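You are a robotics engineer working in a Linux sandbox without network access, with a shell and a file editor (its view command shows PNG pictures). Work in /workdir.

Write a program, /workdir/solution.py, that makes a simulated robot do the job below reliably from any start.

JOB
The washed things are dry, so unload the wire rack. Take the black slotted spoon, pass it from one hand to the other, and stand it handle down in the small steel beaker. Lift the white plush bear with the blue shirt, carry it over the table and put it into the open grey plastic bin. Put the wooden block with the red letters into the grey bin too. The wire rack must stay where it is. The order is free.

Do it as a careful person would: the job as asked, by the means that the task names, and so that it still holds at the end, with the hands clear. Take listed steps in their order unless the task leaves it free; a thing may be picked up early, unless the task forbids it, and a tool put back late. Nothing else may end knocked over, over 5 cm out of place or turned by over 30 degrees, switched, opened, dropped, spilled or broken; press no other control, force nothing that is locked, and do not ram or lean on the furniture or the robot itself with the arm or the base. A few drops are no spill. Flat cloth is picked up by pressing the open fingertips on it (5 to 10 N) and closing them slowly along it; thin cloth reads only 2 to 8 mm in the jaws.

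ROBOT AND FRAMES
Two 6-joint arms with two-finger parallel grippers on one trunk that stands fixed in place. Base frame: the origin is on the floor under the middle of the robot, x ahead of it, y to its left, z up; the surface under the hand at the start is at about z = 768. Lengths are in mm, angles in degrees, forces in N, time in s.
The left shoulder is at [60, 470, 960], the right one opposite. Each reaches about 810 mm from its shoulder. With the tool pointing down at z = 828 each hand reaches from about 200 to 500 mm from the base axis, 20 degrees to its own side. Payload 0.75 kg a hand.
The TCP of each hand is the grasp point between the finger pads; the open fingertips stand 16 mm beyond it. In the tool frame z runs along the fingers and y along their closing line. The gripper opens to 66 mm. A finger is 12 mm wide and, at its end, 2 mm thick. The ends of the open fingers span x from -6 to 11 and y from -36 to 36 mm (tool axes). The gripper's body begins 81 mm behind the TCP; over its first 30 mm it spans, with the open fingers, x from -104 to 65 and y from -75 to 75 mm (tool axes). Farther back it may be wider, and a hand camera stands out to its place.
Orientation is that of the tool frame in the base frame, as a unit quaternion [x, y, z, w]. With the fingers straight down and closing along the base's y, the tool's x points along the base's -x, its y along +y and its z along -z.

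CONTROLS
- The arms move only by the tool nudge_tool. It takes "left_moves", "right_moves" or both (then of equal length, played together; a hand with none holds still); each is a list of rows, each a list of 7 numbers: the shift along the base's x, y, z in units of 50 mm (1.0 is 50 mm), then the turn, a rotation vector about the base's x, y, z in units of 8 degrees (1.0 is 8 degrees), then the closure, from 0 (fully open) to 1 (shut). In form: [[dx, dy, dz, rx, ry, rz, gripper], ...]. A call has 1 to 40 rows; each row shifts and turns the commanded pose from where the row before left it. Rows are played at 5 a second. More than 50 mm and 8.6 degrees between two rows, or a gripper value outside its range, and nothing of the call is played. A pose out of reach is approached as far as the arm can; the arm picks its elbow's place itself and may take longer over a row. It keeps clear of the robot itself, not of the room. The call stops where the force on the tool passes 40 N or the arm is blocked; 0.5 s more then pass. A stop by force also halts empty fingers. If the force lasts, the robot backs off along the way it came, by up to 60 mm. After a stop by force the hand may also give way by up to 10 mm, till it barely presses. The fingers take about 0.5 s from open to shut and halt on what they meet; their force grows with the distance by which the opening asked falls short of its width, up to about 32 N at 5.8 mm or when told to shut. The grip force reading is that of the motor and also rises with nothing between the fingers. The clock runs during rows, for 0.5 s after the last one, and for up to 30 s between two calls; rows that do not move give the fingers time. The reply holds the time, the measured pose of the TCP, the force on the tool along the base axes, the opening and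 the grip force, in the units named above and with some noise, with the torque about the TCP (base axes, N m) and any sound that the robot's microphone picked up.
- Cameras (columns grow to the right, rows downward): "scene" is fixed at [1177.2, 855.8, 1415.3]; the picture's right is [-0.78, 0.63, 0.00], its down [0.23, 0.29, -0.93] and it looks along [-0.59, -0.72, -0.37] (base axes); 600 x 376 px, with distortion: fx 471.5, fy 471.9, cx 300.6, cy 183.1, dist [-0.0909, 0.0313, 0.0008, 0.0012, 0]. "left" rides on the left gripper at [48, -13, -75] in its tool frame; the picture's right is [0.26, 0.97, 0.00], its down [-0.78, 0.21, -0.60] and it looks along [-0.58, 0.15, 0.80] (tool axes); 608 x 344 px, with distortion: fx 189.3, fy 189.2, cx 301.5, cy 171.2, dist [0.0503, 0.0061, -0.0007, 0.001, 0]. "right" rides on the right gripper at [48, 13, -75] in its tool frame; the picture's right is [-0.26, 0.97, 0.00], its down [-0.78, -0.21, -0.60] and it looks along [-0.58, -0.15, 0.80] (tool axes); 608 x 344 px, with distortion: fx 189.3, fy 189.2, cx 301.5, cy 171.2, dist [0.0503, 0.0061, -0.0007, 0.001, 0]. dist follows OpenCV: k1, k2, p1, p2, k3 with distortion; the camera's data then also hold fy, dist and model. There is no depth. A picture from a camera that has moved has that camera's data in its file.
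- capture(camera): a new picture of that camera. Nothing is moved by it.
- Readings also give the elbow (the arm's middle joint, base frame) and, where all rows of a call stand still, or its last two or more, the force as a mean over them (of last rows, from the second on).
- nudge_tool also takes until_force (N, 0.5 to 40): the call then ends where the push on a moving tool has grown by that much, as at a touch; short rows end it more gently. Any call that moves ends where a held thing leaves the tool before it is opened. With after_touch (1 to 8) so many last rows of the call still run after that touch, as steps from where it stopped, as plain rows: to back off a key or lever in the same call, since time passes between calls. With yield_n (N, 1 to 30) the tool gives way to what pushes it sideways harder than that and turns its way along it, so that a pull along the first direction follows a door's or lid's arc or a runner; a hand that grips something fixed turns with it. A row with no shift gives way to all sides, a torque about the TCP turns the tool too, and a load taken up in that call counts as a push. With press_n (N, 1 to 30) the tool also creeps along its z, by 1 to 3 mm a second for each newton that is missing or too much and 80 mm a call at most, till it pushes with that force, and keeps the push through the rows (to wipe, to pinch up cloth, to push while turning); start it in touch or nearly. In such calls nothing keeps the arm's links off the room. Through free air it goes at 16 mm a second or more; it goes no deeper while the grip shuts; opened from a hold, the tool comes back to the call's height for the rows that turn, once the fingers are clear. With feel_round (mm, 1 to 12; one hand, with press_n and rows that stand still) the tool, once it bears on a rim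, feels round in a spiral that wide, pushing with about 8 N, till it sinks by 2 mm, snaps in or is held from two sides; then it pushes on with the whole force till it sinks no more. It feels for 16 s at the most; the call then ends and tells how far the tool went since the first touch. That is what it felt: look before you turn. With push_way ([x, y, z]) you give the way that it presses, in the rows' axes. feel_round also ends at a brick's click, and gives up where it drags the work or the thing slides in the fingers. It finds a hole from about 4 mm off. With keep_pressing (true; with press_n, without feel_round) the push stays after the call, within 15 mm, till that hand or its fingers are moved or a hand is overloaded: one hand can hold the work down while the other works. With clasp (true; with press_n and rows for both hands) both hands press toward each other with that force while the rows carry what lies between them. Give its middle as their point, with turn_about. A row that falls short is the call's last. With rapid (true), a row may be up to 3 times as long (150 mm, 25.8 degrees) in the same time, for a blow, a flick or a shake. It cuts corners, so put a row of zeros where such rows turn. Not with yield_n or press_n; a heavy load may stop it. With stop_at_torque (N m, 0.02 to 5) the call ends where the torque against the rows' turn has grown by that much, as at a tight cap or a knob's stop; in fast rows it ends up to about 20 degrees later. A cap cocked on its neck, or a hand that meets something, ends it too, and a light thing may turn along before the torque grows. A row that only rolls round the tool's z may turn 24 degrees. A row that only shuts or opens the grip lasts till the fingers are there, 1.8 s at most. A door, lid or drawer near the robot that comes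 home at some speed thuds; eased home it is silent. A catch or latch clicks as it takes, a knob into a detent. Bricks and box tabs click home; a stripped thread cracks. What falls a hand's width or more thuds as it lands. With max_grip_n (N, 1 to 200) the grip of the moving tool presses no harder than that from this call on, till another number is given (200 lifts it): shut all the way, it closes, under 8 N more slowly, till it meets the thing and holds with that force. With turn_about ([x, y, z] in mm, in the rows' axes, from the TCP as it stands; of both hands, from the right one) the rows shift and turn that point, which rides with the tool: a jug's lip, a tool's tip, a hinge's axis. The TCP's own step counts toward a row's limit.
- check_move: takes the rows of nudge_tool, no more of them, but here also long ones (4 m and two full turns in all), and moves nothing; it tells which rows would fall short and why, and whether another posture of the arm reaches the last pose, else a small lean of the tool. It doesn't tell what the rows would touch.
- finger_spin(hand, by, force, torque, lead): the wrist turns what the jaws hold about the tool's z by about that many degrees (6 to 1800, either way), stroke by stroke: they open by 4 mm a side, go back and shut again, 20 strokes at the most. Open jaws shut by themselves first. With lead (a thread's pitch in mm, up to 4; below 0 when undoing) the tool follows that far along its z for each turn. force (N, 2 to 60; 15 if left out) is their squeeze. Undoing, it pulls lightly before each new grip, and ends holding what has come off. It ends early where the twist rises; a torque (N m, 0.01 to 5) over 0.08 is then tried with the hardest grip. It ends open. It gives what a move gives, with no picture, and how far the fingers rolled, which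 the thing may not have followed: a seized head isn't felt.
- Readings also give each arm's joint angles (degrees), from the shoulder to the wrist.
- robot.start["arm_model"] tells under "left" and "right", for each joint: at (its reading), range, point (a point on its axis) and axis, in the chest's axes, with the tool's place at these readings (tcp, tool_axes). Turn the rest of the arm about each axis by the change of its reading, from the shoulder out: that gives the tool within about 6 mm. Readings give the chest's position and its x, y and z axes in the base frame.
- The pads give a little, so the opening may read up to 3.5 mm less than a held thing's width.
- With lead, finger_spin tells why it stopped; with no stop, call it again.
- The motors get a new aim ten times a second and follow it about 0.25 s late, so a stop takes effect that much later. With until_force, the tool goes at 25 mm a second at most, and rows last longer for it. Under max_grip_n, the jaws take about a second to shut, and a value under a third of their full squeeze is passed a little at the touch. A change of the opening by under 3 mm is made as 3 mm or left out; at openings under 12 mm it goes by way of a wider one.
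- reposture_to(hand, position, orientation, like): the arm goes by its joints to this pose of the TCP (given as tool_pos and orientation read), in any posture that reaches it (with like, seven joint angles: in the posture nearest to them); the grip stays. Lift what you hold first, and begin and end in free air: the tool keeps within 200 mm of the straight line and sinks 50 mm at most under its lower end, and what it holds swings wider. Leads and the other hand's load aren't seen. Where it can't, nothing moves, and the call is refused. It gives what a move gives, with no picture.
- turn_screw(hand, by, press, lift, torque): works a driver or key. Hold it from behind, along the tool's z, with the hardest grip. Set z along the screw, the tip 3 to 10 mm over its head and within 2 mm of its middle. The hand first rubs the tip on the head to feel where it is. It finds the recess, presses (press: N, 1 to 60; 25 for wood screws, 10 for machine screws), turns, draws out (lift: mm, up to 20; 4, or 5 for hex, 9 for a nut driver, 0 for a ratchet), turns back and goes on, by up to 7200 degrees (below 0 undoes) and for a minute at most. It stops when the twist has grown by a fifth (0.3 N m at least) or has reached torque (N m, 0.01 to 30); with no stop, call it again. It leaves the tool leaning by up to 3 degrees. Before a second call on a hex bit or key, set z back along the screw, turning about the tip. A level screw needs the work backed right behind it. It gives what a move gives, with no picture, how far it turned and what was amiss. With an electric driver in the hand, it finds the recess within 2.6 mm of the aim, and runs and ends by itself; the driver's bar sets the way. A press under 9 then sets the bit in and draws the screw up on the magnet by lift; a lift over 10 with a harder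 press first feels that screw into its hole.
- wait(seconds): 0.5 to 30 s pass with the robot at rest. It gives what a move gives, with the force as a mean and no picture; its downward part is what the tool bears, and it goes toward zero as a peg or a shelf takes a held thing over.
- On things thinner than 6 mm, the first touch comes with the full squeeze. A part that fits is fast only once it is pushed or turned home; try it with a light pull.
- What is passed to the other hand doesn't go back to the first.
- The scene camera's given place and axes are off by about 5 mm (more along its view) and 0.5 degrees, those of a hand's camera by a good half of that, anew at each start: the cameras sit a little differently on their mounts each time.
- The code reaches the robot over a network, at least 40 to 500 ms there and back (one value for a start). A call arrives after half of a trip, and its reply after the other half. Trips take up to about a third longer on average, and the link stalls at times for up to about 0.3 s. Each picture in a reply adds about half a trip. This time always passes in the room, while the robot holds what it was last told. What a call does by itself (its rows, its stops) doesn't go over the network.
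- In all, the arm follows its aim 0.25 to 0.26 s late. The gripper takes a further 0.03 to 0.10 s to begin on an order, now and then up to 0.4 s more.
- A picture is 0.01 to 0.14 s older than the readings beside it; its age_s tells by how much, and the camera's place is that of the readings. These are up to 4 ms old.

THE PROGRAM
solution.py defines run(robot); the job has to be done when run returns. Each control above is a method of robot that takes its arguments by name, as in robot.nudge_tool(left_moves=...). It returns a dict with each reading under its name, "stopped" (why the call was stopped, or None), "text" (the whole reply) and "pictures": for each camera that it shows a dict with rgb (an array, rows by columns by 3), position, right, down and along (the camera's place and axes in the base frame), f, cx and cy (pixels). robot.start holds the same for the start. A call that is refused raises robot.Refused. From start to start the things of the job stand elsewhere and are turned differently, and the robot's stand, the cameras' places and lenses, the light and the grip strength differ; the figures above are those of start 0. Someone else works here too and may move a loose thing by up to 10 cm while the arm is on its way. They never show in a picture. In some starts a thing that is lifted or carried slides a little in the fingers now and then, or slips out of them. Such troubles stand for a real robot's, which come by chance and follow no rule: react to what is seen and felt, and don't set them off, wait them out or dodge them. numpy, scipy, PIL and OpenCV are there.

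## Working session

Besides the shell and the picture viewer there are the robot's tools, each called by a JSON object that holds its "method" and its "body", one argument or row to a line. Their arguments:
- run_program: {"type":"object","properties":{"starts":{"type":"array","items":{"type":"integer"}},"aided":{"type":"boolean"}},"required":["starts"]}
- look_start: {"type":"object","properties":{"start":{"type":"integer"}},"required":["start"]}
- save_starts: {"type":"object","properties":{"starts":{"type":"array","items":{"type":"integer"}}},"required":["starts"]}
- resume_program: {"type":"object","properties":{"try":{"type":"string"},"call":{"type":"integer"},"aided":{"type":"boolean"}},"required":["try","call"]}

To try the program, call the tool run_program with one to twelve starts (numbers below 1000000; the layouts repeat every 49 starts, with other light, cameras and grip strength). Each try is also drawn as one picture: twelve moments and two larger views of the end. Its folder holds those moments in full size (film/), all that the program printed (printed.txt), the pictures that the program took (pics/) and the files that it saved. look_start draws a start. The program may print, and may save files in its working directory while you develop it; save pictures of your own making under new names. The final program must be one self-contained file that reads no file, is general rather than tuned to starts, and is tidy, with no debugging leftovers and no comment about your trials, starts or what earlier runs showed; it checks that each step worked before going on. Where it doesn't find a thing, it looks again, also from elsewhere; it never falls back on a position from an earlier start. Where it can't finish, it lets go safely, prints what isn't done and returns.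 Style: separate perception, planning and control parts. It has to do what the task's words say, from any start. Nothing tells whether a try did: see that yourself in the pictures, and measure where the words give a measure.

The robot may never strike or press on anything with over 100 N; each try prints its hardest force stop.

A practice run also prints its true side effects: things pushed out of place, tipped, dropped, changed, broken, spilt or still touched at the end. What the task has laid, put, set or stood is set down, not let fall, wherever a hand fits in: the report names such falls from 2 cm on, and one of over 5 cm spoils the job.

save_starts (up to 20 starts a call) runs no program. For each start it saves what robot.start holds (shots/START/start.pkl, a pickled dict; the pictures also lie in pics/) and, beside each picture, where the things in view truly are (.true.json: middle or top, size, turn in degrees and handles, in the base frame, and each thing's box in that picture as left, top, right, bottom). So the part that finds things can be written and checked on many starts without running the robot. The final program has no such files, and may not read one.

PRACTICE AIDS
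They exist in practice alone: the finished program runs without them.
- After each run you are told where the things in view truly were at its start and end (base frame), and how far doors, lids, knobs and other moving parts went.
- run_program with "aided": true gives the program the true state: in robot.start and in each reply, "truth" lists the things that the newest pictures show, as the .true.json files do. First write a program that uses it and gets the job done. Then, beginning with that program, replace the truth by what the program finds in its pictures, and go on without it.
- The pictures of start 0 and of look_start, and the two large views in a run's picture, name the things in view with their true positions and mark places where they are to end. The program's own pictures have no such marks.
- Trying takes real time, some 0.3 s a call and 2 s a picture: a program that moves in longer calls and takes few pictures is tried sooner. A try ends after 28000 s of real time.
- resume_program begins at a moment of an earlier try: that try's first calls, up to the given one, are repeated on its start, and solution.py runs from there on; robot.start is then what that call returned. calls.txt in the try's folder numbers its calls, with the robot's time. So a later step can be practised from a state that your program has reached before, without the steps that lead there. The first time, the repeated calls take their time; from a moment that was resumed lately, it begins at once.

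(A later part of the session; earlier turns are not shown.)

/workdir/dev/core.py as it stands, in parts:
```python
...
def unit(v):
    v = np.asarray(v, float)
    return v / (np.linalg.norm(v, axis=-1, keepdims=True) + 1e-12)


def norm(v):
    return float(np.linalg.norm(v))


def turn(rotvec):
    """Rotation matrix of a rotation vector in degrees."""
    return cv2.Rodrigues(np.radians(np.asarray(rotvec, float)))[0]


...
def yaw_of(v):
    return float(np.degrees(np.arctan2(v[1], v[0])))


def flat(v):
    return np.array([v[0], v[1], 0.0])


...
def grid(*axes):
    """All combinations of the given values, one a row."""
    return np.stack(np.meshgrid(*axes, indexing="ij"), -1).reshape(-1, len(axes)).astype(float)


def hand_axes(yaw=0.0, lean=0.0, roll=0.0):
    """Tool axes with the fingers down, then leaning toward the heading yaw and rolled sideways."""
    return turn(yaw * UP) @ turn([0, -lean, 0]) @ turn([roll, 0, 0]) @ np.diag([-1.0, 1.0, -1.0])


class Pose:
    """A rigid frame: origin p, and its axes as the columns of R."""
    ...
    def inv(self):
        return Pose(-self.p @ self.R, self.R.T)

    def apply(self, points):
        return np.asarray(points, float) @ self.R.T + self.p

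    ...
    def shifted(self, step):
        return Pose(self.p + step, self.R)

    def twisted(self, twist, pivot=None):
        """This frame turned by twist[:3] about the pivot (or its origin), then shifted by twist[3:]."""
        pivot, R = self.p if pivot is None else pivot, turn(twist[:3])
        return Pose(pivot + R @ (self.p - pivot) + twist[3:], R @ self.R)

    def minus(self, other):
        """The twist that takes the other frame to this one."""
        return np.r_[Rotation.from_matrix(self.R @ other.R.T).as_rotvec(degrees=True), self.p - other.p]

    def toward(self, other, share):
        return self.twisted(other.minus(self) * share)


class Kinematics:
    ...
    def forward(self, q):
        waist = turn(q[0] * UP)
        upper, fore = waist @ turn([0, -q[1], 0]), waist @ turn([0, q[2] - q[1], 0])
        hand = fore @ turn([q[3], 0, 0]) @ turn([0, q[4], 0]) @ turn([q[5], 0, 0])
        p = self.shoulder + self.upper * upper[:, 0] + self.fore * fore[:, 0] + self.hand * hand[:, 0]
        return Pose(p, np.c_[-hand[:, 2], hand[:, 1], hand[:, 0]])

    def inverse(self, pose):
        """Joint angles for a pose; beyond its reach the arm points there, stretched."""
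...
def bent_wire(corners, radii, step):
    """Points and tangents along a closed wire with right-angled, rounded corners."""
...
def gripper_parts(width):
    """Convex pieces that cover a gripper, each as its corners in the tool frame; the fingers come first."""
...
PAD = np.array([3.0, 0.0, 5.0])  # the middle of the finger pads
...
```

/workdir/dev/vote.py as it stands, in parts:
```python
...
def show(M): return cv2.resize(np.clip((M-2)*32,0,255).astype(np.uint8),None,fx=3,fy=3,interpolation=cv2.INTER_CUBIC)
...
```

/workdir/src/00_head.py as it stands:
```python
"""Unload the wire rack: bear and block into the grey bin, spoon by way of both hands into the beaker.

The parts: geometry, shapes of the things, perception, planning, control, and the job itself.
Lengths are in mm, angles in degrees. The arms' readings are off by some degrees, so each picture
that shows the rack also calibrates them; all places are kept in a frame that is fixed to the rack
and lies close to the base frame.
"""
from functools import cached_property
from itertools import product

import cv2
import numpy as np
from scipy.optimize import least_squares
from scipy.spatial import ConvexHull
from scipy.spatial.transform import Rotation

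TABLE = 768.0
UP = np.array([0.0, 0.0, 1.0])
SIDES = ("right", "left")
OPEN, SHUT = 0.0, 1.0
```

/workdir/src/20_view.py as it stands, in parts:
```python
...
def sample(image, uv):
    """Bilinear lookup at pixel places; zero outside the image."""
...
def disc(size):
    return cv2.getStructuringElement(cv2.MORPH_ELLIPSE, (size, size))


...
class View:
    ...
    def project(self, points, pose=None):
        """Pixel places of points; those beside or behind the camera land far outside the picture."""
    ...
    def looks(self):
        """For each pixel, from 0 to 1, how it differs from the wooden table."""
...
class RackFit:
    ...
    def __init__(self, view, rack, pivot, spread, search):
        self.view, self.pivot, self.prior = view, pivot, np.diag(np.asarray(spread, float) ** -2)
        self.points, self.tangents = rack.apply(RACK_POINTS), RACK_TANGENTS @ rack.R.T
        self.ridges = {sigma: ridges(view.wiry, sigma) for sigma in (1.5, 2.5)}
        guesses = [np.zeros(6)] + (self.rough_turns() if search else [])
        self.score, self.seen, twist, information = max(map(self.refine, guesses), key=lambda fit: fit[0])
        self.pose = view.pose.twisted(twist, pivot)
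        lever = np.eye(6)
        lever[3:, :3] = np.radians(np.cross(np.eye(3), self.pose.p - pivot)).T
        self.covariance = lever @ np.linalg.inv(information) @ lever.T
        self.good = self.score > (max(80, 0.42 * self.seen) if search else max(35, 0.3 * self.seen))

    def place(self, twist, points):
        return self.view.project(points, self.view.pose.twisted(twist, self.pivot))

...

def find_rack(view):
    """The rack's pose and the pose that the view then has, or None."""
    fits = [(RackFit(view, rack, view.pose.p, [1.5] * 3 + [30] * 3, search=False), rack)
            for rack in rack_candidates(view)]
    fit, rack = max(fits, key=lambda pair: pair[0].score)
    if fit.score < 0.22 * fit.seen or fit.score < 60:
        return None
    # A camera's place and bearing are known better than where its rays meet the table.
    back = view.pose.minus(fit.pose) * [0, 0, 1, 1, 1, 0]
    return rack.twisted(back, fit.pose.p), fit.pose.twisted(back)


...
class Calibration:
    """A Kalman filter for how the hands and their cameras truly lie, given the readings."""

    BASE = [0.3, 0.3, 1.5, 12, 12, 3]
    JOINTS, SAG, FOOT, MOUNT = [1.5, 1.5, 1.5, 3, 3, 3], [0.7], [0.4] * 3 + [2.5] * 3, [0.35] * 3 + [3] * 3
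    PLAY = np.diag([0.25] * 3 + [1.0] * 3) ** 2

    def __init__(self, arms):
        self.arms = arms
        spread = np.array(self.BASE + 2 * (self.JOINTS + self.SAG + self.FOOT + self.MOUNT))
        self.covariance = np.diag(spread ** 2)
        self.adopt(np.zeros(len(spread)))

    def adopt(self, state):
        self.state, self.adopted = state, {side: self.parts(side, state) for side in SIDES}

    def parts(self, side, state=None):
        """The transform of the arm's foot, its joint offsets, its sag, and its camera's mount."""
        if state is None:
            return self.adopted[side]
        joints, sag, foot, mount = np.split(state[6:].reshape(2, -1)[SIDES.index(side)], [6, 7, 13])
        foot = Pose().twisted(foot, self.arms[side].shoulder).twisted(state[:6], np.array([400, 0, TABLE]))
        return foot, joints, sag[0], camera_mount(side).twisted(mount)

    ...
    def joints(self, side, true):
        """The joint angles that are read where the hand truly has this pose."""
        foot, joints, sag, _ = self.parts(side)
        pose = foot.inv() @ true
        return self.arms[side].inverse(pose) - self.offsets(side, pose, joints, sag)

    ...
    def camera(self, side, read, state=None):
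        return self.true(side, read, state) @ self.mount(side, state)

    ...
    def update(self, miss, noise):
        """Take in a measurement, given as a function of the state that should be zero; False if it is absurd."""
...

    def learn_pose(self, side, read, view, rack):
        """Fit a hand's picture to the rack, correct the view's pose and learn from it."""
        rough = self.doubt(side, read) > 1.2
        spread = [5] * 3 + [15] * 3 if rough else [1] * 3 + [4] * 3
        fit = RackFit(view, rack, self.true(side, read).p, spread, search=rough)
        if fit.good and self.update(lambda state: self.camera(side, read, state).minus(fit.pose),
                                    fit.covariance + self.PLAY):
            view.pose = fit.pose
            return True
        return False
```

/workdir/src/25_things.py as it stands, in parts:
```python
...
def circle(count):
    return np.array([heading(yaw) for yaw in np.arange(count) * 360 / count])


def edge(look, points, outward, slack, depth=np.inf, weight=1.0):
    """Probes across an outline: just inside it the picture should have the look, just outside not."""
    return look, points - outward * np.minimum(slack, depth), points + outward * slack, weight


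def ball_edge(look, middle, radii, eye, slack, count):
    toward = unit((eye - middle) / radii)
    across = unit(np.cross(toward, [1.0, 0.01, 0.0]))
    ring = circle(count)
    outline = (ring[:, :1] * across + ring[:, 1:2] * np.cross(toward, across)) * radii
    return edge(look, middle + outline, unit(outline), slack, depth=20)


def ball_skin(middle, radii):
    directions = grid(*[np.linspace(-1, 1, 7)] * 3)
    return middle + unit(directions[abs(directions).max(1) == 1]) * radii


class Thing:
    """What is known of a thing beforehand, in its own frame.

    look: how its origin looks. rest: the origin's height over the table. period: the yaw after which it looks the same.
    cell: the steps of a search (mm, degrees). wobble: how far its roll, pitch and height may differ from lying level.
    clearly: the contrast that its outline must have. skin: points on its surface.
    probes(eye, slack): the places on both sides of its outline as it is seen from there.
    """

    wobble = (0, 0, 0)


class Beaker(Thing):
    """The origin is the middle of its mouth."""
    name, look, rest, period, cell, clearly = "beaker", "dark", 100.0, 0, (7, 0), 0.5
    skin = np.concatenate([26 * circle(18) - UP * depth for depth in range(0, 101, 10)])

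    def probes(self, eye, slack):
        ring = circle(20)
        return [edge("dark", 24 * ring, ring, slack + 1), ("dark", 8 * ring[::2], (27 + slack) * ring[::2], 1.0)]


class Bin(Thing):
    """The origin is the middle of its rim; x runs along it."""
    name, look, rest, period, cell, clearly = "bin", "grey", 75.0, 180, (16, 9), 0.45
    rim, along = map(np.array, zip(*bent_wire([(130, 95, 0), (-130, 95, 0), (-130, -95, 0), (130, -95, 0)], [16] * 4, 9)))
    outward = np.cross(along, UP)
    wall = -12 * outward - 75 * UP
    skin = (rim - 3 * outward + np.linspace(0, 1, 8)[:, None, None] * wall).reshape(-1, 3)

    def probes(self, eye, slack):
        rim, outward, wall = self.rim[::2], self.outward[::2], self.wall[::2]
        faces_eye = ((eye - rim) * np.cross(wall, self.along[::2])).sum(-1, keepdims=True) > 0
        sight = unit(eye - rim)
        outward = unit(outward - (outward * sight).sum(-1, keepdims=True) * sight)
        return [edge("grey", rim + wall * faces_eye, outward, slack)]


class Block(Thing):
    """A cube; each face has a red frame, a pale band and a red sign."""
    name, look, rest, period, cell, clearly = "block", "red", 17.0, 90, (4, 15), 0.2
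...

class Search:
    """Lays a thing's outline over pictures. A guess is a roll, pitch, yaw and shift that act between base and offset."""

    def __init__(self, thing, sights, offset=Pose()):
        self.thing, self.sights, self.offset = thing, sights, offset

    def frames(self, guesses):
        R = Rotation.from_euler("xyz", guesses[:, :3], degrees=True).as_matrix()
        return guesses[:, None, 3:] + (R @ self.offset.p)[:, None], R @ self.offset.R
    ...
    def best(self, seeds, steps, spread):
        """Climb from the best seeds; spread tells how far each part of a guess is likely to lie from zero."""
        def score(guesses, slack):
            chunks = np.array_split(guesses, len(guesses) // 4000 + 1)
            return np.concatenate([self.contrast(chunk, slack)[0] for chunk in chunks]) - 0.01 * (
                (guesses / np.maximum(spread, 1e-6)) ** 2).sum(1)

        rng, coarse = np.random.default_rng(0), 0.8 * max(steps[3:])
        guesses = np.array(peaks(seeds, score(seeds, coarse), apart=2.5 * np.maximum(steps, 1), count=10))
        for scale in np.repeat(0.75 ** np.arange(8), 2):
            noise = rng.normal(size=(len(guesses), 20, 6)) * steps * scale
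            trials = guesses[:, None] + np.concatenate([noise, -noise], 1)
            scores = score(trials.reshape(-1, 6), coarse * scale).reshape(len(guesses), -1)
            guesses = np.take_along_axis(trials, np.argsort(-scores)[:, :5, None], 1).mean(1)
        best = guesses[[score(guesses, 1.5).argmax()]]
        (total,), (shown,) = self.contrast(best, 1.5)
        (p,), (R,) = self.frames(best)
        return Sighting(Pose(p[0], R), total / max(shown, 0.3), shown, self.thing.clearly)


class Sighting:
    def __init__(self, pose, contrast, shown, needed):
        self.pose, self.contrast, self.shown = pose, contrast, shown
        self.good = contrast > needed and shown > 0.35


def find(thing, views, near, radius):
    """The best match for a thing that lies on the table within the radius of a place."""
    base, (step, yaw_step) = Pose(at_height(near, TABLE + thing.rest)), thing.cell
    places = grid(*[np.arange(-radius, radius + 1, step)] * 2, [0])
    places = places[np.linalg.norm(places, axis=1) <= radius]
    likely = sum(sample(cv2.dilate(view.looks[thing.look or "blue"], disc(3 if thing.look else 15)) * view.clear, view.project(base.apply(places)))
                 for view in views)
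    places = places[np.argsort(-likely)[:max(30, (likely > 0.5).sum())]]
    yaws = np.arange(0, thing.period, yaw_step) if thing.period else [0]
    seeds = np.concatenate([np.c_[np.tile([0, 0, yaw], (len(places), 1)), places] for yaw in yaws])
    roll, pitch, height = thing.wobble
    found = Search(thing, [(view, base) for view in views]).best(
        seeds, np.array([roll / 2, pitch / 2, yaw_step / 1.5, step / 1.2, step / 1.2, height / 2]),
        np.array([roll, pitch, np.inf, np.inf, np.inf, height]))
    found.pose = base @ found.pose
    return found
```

```bash
cd /workdir && python - <<'E'
s=open('src/20_view.py').read()
s=s.replace('''        self.good = self.score > (max(80, 0.42 * self.seen) if search else max(35, 0.3 * self.seen))
''','''        self.good = self.score > max(75, (0.42 if search else 0.45) * self.seen)
''')
s=s.replace('''def find_rack(view):
    """The rack's pose and the pose that the view then has, or None."""''','''def find_rack(view, least):
    """The rack's pose and the pose that the view then has; None if less than this share of its wires show."""''')
s=s.replace("if fit.score < 0.22 * fit.seen or fit.score < 60:","if fit.score < max(60, least * fit.seen):")
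s=s.replace('''    PLAY = np.diag([0.25] * 3 + [1.0] * 3) ** 2
''','''    PLAY = np.diag([0.25] * 3 + [1.0] * 3) ** 2
    DRIFT = np.diag([0, 0, 0.05, 0.4, 0.4, 0] + 2 * ([0.05] * 7 + [0] * 12)) ** 2
''')
i=s.index('    def learn_pose')
s=s[:i]+'''    def learn_pose(self, side, read, fit):
        """Learn from a camera's pose as it was fitted to the rack; False if the two don't agree."""
        self.covariance = self.covariance + self.DRIFT
        return self.update(lambda state: self.camera(side, read, state).minus(fit.pose), fit.covariance + self.PLAY)
'''
open('src/20_view.py','w').write(s)

s=open('src/25_things.py').read()
i=s.index('class Thing:'); j=s.index('class Search:')
s=s[:i]+'''class Thing:
    """What is known of a thing beforehand, in its own frame.

    look: how the picture looks at its origin      rest: the origin's height over the table
    period: the yaw after which it looks the same  cell: the steps of a search, in mm and degrees
    wobble: the roll, pitch and rise it may have   clearly: the contrast that its outline must have
    pieces: its convex parts, as surface points    distance: from how far it is best looked at
    widths: what the gripper may read holding it
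    probes(eye, slack): pairs of places on both sides of its outline, as it is seen from there
    grips(): for each way to take it a cost, the point, the yaw of the closing line, and the largest roll
    """

    wobble = (0, 0, 0)

    @cached_property
    def skin(self):
        return np.concatenate(self.pieces)

    def seated(self, pose):
        """Its pose in the tool frame after the fingers have closed on it."""
        return pose


class Beaker(Thing):
    """The origin is the middle of its mouth."""
    name, look, rest, period, cell, clearly, distance = "beaker", "dark", 100.0, 0, (7, 0), 0.55, 240
    floor = 3.0
    pieces = [np.concatenate([26 * circle(18) - UP * depth for depth in range(0, 101, 10)])]

    def probes(self, eye, slack):
        ring = circle(20)
        return [edge("dark", 24 * ring, ring, slack + 1), ("dark", 8 * ring[::2], (27 + slack) * ring[::2], 1.0)]


class Bin(Thing):
    """The origin is the middle of its rim; x runs along it."""
    name, look, rest, period, cell, clearly, distance = "bin", "grey", 75.0, 180, (16, 9), 0.4, 350
    floor, half = 4.0, np.array([130, 95, 0])
    rim, along = map(np.array, zip(*bent_wire(half * [(1, 1, 0), (-1, 1, 0), (-1, -1, 0), (1, -1, 0)], [16] * 4, 9)))
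    outward = np.cross(along, UP)
    wall = -12 * outward - rest * UP
    pieces = [(rim - 3 * outward + np.linspace(0, 1, 8)[:, None, None] * wall).reshape(-1, 3)]

    def probes(self, eye, slack):
        rim, outward, wall = self.rim[::2], self.outward[::2], self.wall[::2]
        faces_eye = ((eye - rim) * np.cross(wall, self.along[::2])).sum(-1, keepdims=True) > 0
        sight = unit(eye - rim)
        outward = unit(outward - (outward * sight).sum(-1, keepdims=True) * sight)
        return [edge("grey", rim + wall * faces_eye, outward, slack)]

    def holds(self, pose, point):
        return (abs(pose.local(point)) < self.half - 10)[:2].all()


class Block(Thing):
    """A cube; each face has a red frame, a pale band and a red sign."""
    name, look, rest, period, cell, clearly, distance = "block", "red", 17.0, 90, (4, 15), 0.2, 220
    wobble, widths = (4, 4, 2), (28, 39)
    pieces = [17 * grid(*[np.linspace(-1, 1, 4)] * 3)]
    faces = [turn(rotvec) for rotvec in ([0, 0, 0], [90, 0, 0], [-90, 0, 0], [0, 90, 0], [0, -90, 0])]
    square = np.array([turn(yaw * UP) @ [1, share, 0] for yaw in range(0, 360, 90) for share in (-0.75, 0, 0.75)])

    def probes(self, eye, slack):
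        frame, band = (half * self.square + 17 * UP for half in (14.5, 10.8))
        return [("red", frame @ R.T, band @ R.T, np.maximum(unit(eye - 17 * R[:, 2]) @ R[:, 2] - 0.2, 0))
                for R in self.faces]

    def grips(self):
        return [(abs(skew) / 20, 3 * UP, yaw + skew, 24) for yaw in (0, 90) for skew in (-12, 0, 12)]

    def seated(self, pose):
        return centred(pose, pose.R[:, abs(pose.R[1]).argmax()])


class Bear(Thing):
    """The origin is in its neck; x runs from the head to the feet."""
    name, look, rest, period, cell, clearly, distance = "bear", "grey", 34.0, 360, (9, 18), 0.5, 260
    wobble, widths = (0, 6, 5), (2, 55)
    head, head_size = np.array([-33.0, 0, 2]), np.array([35.0, 38, 34])
    shirt, shirt_size = np.array([26.0, 0, 0]), np.array([28.0, 37, 26])
    ears = [ball_skin([-60, y, 0], [14] * 3)[::4] for y in (-34, 34)]
    pieces = [np.concatenate([ball_skin(head, head_size + 2)] + ears), ball_skin([30, 0, 0], [30, 54, 30]),
              ball_skin([68, 0, 2], [24, 32, 22])]

    def probes(self, eye, slack):
        return [ball_edge("white", self.head, self.head_size, eye, slack + 2, 20),
                ball_edge("blue", self.shirt, self.shirt_size, eye, slack + 7, 20)]

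    def grips(self):
        return [(abs(skew) / 20, np.array([2.0, 0, -3]), 90 + skew, 12) for skew in (-15, 0, 15)]


class Spoon(Thing):
    """The origin is on the handle, near the head; x runs toward the head, z stands on its face."""
    name, look, rest, period, cell, clearly, distance = "spoon", "dark", 10.0, 360, (4, 4), 0.5, 270
    wobble, widths = (12, 8, 6), (1, 45)
    end = np.array([-100.0, 0, 0])
    handle = grid(np.arange(-92, 20, 10), [0], [0])
    side = np.array([[24, 5, 0], [33, 10, 1], [43, 15, 2], [54, 18.5, 3], [66, 20.5, 5], [79, 20, 6], [91, 17, 8],
                     [101, 11, 9]])
    head = np.r_[side, [[107, 0, 10]], side[::-1] * [1, -1, 1]]
    outward = unit(np.cross(UP, np.gradient(head, axis=0)))
    pieces = [grid(np.arange(-100, 25, 8), [-5, 5], [-3, 3]), np.r_[head, head * [1, 0.4, 1] - 3 * UP]]

    def probes(self, eye, slack):
        across = unit(np.cross(eye - self.handle, [1.0, 0, 0]))
        return [edge("dark", self.handle + sign * 4.8 * across, sign * across, slack, depth=4.8) for sign in (-1, 1)] + [
            edge("dark", self.head, self.outward, slack, depth=5),
            edge("dark", self.end[None], np.array([-1.0, 0, 0]), slack + 1, weight=4.0)]

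    def grips(self):
        return [(abs(x + 58) / 30, np.array([x, 0.0, 2]), 90, 9) for x in (-73, -58, -43, -28)]

    def seated(self, pose):
        return centred(pose, pose.R[:, 1])


BEAKER, BIN, BLOCK, BEAR, SPOON = Beaker(), Bin(), Block(), Bear(), Spoon()


def centred(pose, axis):
    """A pose in the tool frame, turned so that the axis lies along the closing line, and shifted between the pads."""
    pose = pose.twisted(np.r_[np.degrees(np.cross(axis * np.sign(axis[1]), [0, 1, 0])), 0, 0, 0], PAD)
    return pose.shifted([0, -pose.p[1], 0])


'''+s[j:]
s=s.replace('''        return Sighting(Pose(p[0], R), total / max(shown, 0.3), shown, self.thing.clearly)


class Sighting:
    def __init__(self, pose, contrast, shown, needed):
        self.pose, self.contrast, self.shown = pose, contrast, shown
        self.good = contrast > needed and shown > 0.35
''','''        return Sighting(self.thing, Pose(p[0], R), total / max(shown, 0.3), shown)


class Sighting:
    def __init__(self, thing, pose, contrast, shown):
        self.pose, self.contrast, self.shown = pose, contrast, shown
        self.fits = contrast > thing.clearly and shown > 0.3
        self.sure = self.fits and shown > 0.7
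''')
s=s.replace('''    places = places[np.linalg.norm(places, axis=1) <= radius]
    likely = sum(sample(cv2.dilate(view.looks[thing.look or "blue"], disc(3 if thing.look else 15)) * view.clear, view.project(base.apply(places)))
                 for view in views)
    places = places[np.argsort(-likely)[:max(30, (likely > 0.5).sum())]]
''','''    places = places[(np.linalg.norm(places, axis=1) <= radius) & (base.apply(places)[:, 0] > TABLE_FRONT)]
    likely = sum(sample(cv2.dilate(view.looks[thing.look], disc(3)) * view.clear + 0.6 * (1 - view.clear) * (thing is BIN),
                        view.project(base.apply(places))) for view in views)
    places = places[np.argsort(-likely)[:max(30, (likely > 0.5).sum())]]
''')
s+='''

def follow(thing, sights, pose, pivot, spread):
    """The best match near a pose. Pose and pivot are in the frame that comes with each view; it turns about the pivot."""
    centre, spread = Pose(pivot), np.array(spread, float)
    seeds = np.r_[np.zeros((1, 6)), np.random.default_rng(0).normal(size=(3000, 6)) * spread]
    found = Search(thing, [(view, base @ centre) for view, base in sights], centre.inv() @ pose).best(
        seeds, np.minimum(spread / 2, [3, 3, 3, 4, 4, 4]), spread)
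    found.pose = centre @ found.pose
    return found
'''
open('src/25_things.py','w').write(s)
s=open('src/00_head.py').read()
s=s.replace("TABLE = 768.0\n","TABLE, TABLE_FRONT = 768.0, 200.0\n")
open('src/00_head.py','w').write(s)
E
cat > src/30_plan.py <<'E'


# ---------------------------------------------------------------- planning

CRUISE = TABLE + 145  # what is above this passes over everything on the table
JOINT_LIMITS = np.array([[-120, 120], [13, 150], [31, 155], [-165, 165], [15, 121], [-168, 168]])
JOINT_MARGINS = np.array([20, 8, 22, 60, 20, 25])


class Bulk:
    """The room that a gripper takes up, with what it holds, as convex pieces in the tool frame."""

    def __init__(self, width, thing=None, held=None):
        pieces = gripper_parts(width) + ([held.apply(piece) for piece in thing.pieces] if thing else [])
        planes = [np.unique(ConvexHull(piece).equations.round(4), axis=0) for piece in pieces]
        self.pieces, self.corners, self.planes = pieces, np.concatenate(pieces), np.concatenate(planes)
        self.firsts = np.cumsum([0] + [len(some) for some in planes[:-1]])
        self.box = self.corners.min(0) - 40, self.corners.max(0) + 40

    @cached_property
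    def skin(self):
        middles = [(piece[:, None] + piece[None]).reshape(-1, 3) / 2 for piece in self.pieces if len(piece) <= 16]
        return np.unique(np.concatenate([self.corners] + middles), axis=0)

    def lowest(self, pose):
        return pose.apply(self.corners)[:, 2].min()

    def gap(self, pose, obstacles):
        """The least distance to these points, up to 40; below zero if one is inside."""
        local = pose.local(obstacles)
        local = local[((local > self.box[0]) & (local < self.box[1])).all(1)]
        outside = local @ self.planes[:, :3].T + self.planes[:, 3]
        return np.maximum.reduceat(outside, self.firsts, axis=1).min(initial=40.0)

    def raised(self, pose, height):
        return pose.shifted(UP * max(height - self.lowest(pose), 0))


def backed(pose, distance):
    return pose.shifted(-distance * pose.R[:, 2])


def between(first, last, count):
    return [first.toward(last, share) for share in np.linspace(0, 1, count)]


def tilt_of(axis):
    return float(np.degrees(np.arccos(np.clip(axis[2], -1, 1))))


class Trouble(Exception):
    """A step didn't go as planned."""


class Planner:
    """Chooses paths of poses that an arm reaches at ease and that keep its gripper off everything."""

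    def __init__(self, calibration, side):
        self.calibration, self.side = calibration, side
        self.shoulder = calibration.arms[side].shoulder

    def strain(self, pose):
        """0 well within the joints' limits, 1 for each joint at its limit, infinite beyond."""
        q = self.calibration.joints(self.side, pose)
        room = np.minimum(q - JOINT_LIMITS[:, 0], JOINT_LIMITS[:, 1] - q) / JOINT_MARGINS
        return np.inf if room.min() < 0 else float((np.maximum(1 - room, 0) ** 2).sum())

    def choose(self, purpose, options, bulk, obstacles, wanted=15.0):
        """The best path of the options (cost, path), weighing strain and any gap under the wanted one."""
        best, least = None, 12.0
        for cost, path in sorted(options, key=lambda option: option[0]):
            if cost >= least:
                break
            cost += max(map(self.strain, path))
            if cost >= least:
                continue
            poses = [pose for ends in zip(path, path[1:]) for pose in between(*ends, 6)] or path
            crowding = 0
            for pose in sorted(poses, key=lambda pose: pose.p[2]):
                crowding = max(crowding, 6 * max(1 - bulk.gap(pose, obstacles) / wanted, 0) ** 2)
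                if cost + crowding >= least:
                    break
            else:
                best, least = path, cost + crowding
        if best is None:
            raise Trouble(f"the {self.side} hand has no room or reach to {purpose}")
        DEBUG(purpose, self, least, best, bulk, obstacles)
        return best

    def route(self, first, last, bulk):
        """A way by the joints that sinks no lower than its ends or the cruising height."""
        arm, (foot, *_) = self.calibration.arms[self.side], self.calibration.parts(self.side)
        q_first, q_last = (arm.inverse(foot.inv() @ pose) for pose in (first, last))
        floor = min(bulk.lowest(first), bulk.lowest(last), CRUISE)
        count = int(max(abs(q_last - q_first).max() / 5, norm(last.p - first.p) / 28)) + 1
        poses = [foot @ arm.forward(q) for q in np.linspace(q_first, q_last, count + 1)[1:-1]]
        return [bulk.raised(pose, floor) for pose in poses] + [last]

    def swing(self, first, last):
        """A cost for how far the joints must turn."""
        return abs(self.calibration.joints(self.side, first) - self.calibration.joints(self.side, last)).max() / 300

    def viewpoint(self, now, bulk, view, points, distance, obstacles, leans=(-12, 0, 15, 30, 45), tried=()):
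        """A pose from which the camera sees the points past the fingers, away from the poses tried before."""
        mount, sight, options = self.calibration.mount(self.side), turn([0, -12, 0]) @ UP, []
        for yaw, lean, share in product(range(-180, 180, 20), leans, (0.85, 1, 1.25)):
            R = hand_axes(yaw, lean)
            pose = bulk.raised(Pose(points.mean(0) - R @ (mount.p + share * distance * sight), R), CRUISE)
            hidden = 1 - sample(view.clear, view.project(points, pose @ mount)).mean()
            repeated = sum(norm(pose.p - other.p) < 120 and pose.R[:, 0] @ other.R[:, 0] > 0.5 for other in tried)
            cost = 8 * hidden + 3 * repeated + ((lean - leans[0]) / 45) ** 2 + abs(share - 1) + self.swing(now, pose)
            options.append((cost, [pose]))
        return self.choose("look", options, bulk, obstacles, wanted=40)[0]

    def grasp(self, now, thing, place, grips, obstacles):
        """The pose above a thing and the pose at it."""
        bulk, options = Bulk(OPENING), []
        for (cost, point, across, most), flip, lean in product(grips, (-90, 90), range(-56, 57, 8)):
            for roll in np.linspace(-most, most, 7):
                R = hand_axes(yaw_of(place.R[:, 0]) + across + flip, lean, roll)
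                pose = bulk.raised(Pose(place.apply(point) - R @ PAD, R), TABLE + 2)
                above = backed(pose, (CRUISE - 15 - bulk.lowest(pose)) / max(-R[2, 2], 0.6))
                unseen = max((place.p - pose.p) @ R[:, 0], 0) / 20
                options.append((cost + unseen + (lean / 40) ** 2 + (roll / most) ** 2, [above, pose]))
        return self.choose(f"take the {thing.name}", options, bulk, obstacles)

    def lift(self, now, bulk, obstacles):
        """A way up to the cruising height."""
        options, inward = [], unit(flat(self.shoulder - now.p))
        for side_step, drift in product([np.zeros(3), *(12 * circle(8))], (0, 0.3, 0.6, 0.9)):
            clear = now.shifted(side_step + 25 * UP)
            top = clear.shifted((UP + drift * inward) * max(CRUISE - bulk.lowest(clear), 0))
            options.append((drift + norm(side_step) / 50, [clear, top]))
        try:
            return self.choose("rise", options, bulk, obstacles, wanted=22)
        except Trouble:
            return [backed(now, 40), bulk.raised(backed(now, 100), CRUISE)]

    def drop_off(self, now, bulk, thing, held, box, spots, obstacles):
        """The pose above the bin and the pose that sets a held thing down on one of these spots of its floor."""
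        options, lying = [], now @ held
        for (cost, spot), quarter in product(spots, range(0, 360, 90 if thing is BLOCK else 180)):
            spin = np.r_[0, 0, yaw_of(box.R[:, 0]) + quarter - yaw_of(lying.R[:, 0]), 0, 0, 0]
            upright = np.r_[np.degrees(np.cross(lying.R[:, 2], UP)), 0, 0, 0]
            level = lying.twisted(upright).twisted(spin)
            for tip in [np.zeros(3), *(12 * circle(8)), *(24 * circle(8))]:
                pose = Pose(box.apply(level.R @ box.R.T @ np.zeros(3) + spot(box.R.T @ level.R)), turn(tip) @ level.R)
                pose = pose.shifted(UP * (TABLE + BIN.floor - pose.apply(thing.skin)[:, 2].min())) @ held.inv()
                for drift in (0, 0.35):
                    above = pose.shifted((UP + drift * unit(flat(self.shoulder - pose.p))) * (CRUISE - bulk.lowest(pose)))
                    options.append((cost + drift + (norm(tip) / 18) ** 2 + self.swing(now, pose), [above, pose]))
        return self.choose(f"set the {thing.name} down", options, bulk, obstacles, wanted=20)
E
echo
```

```text
(no output)
```

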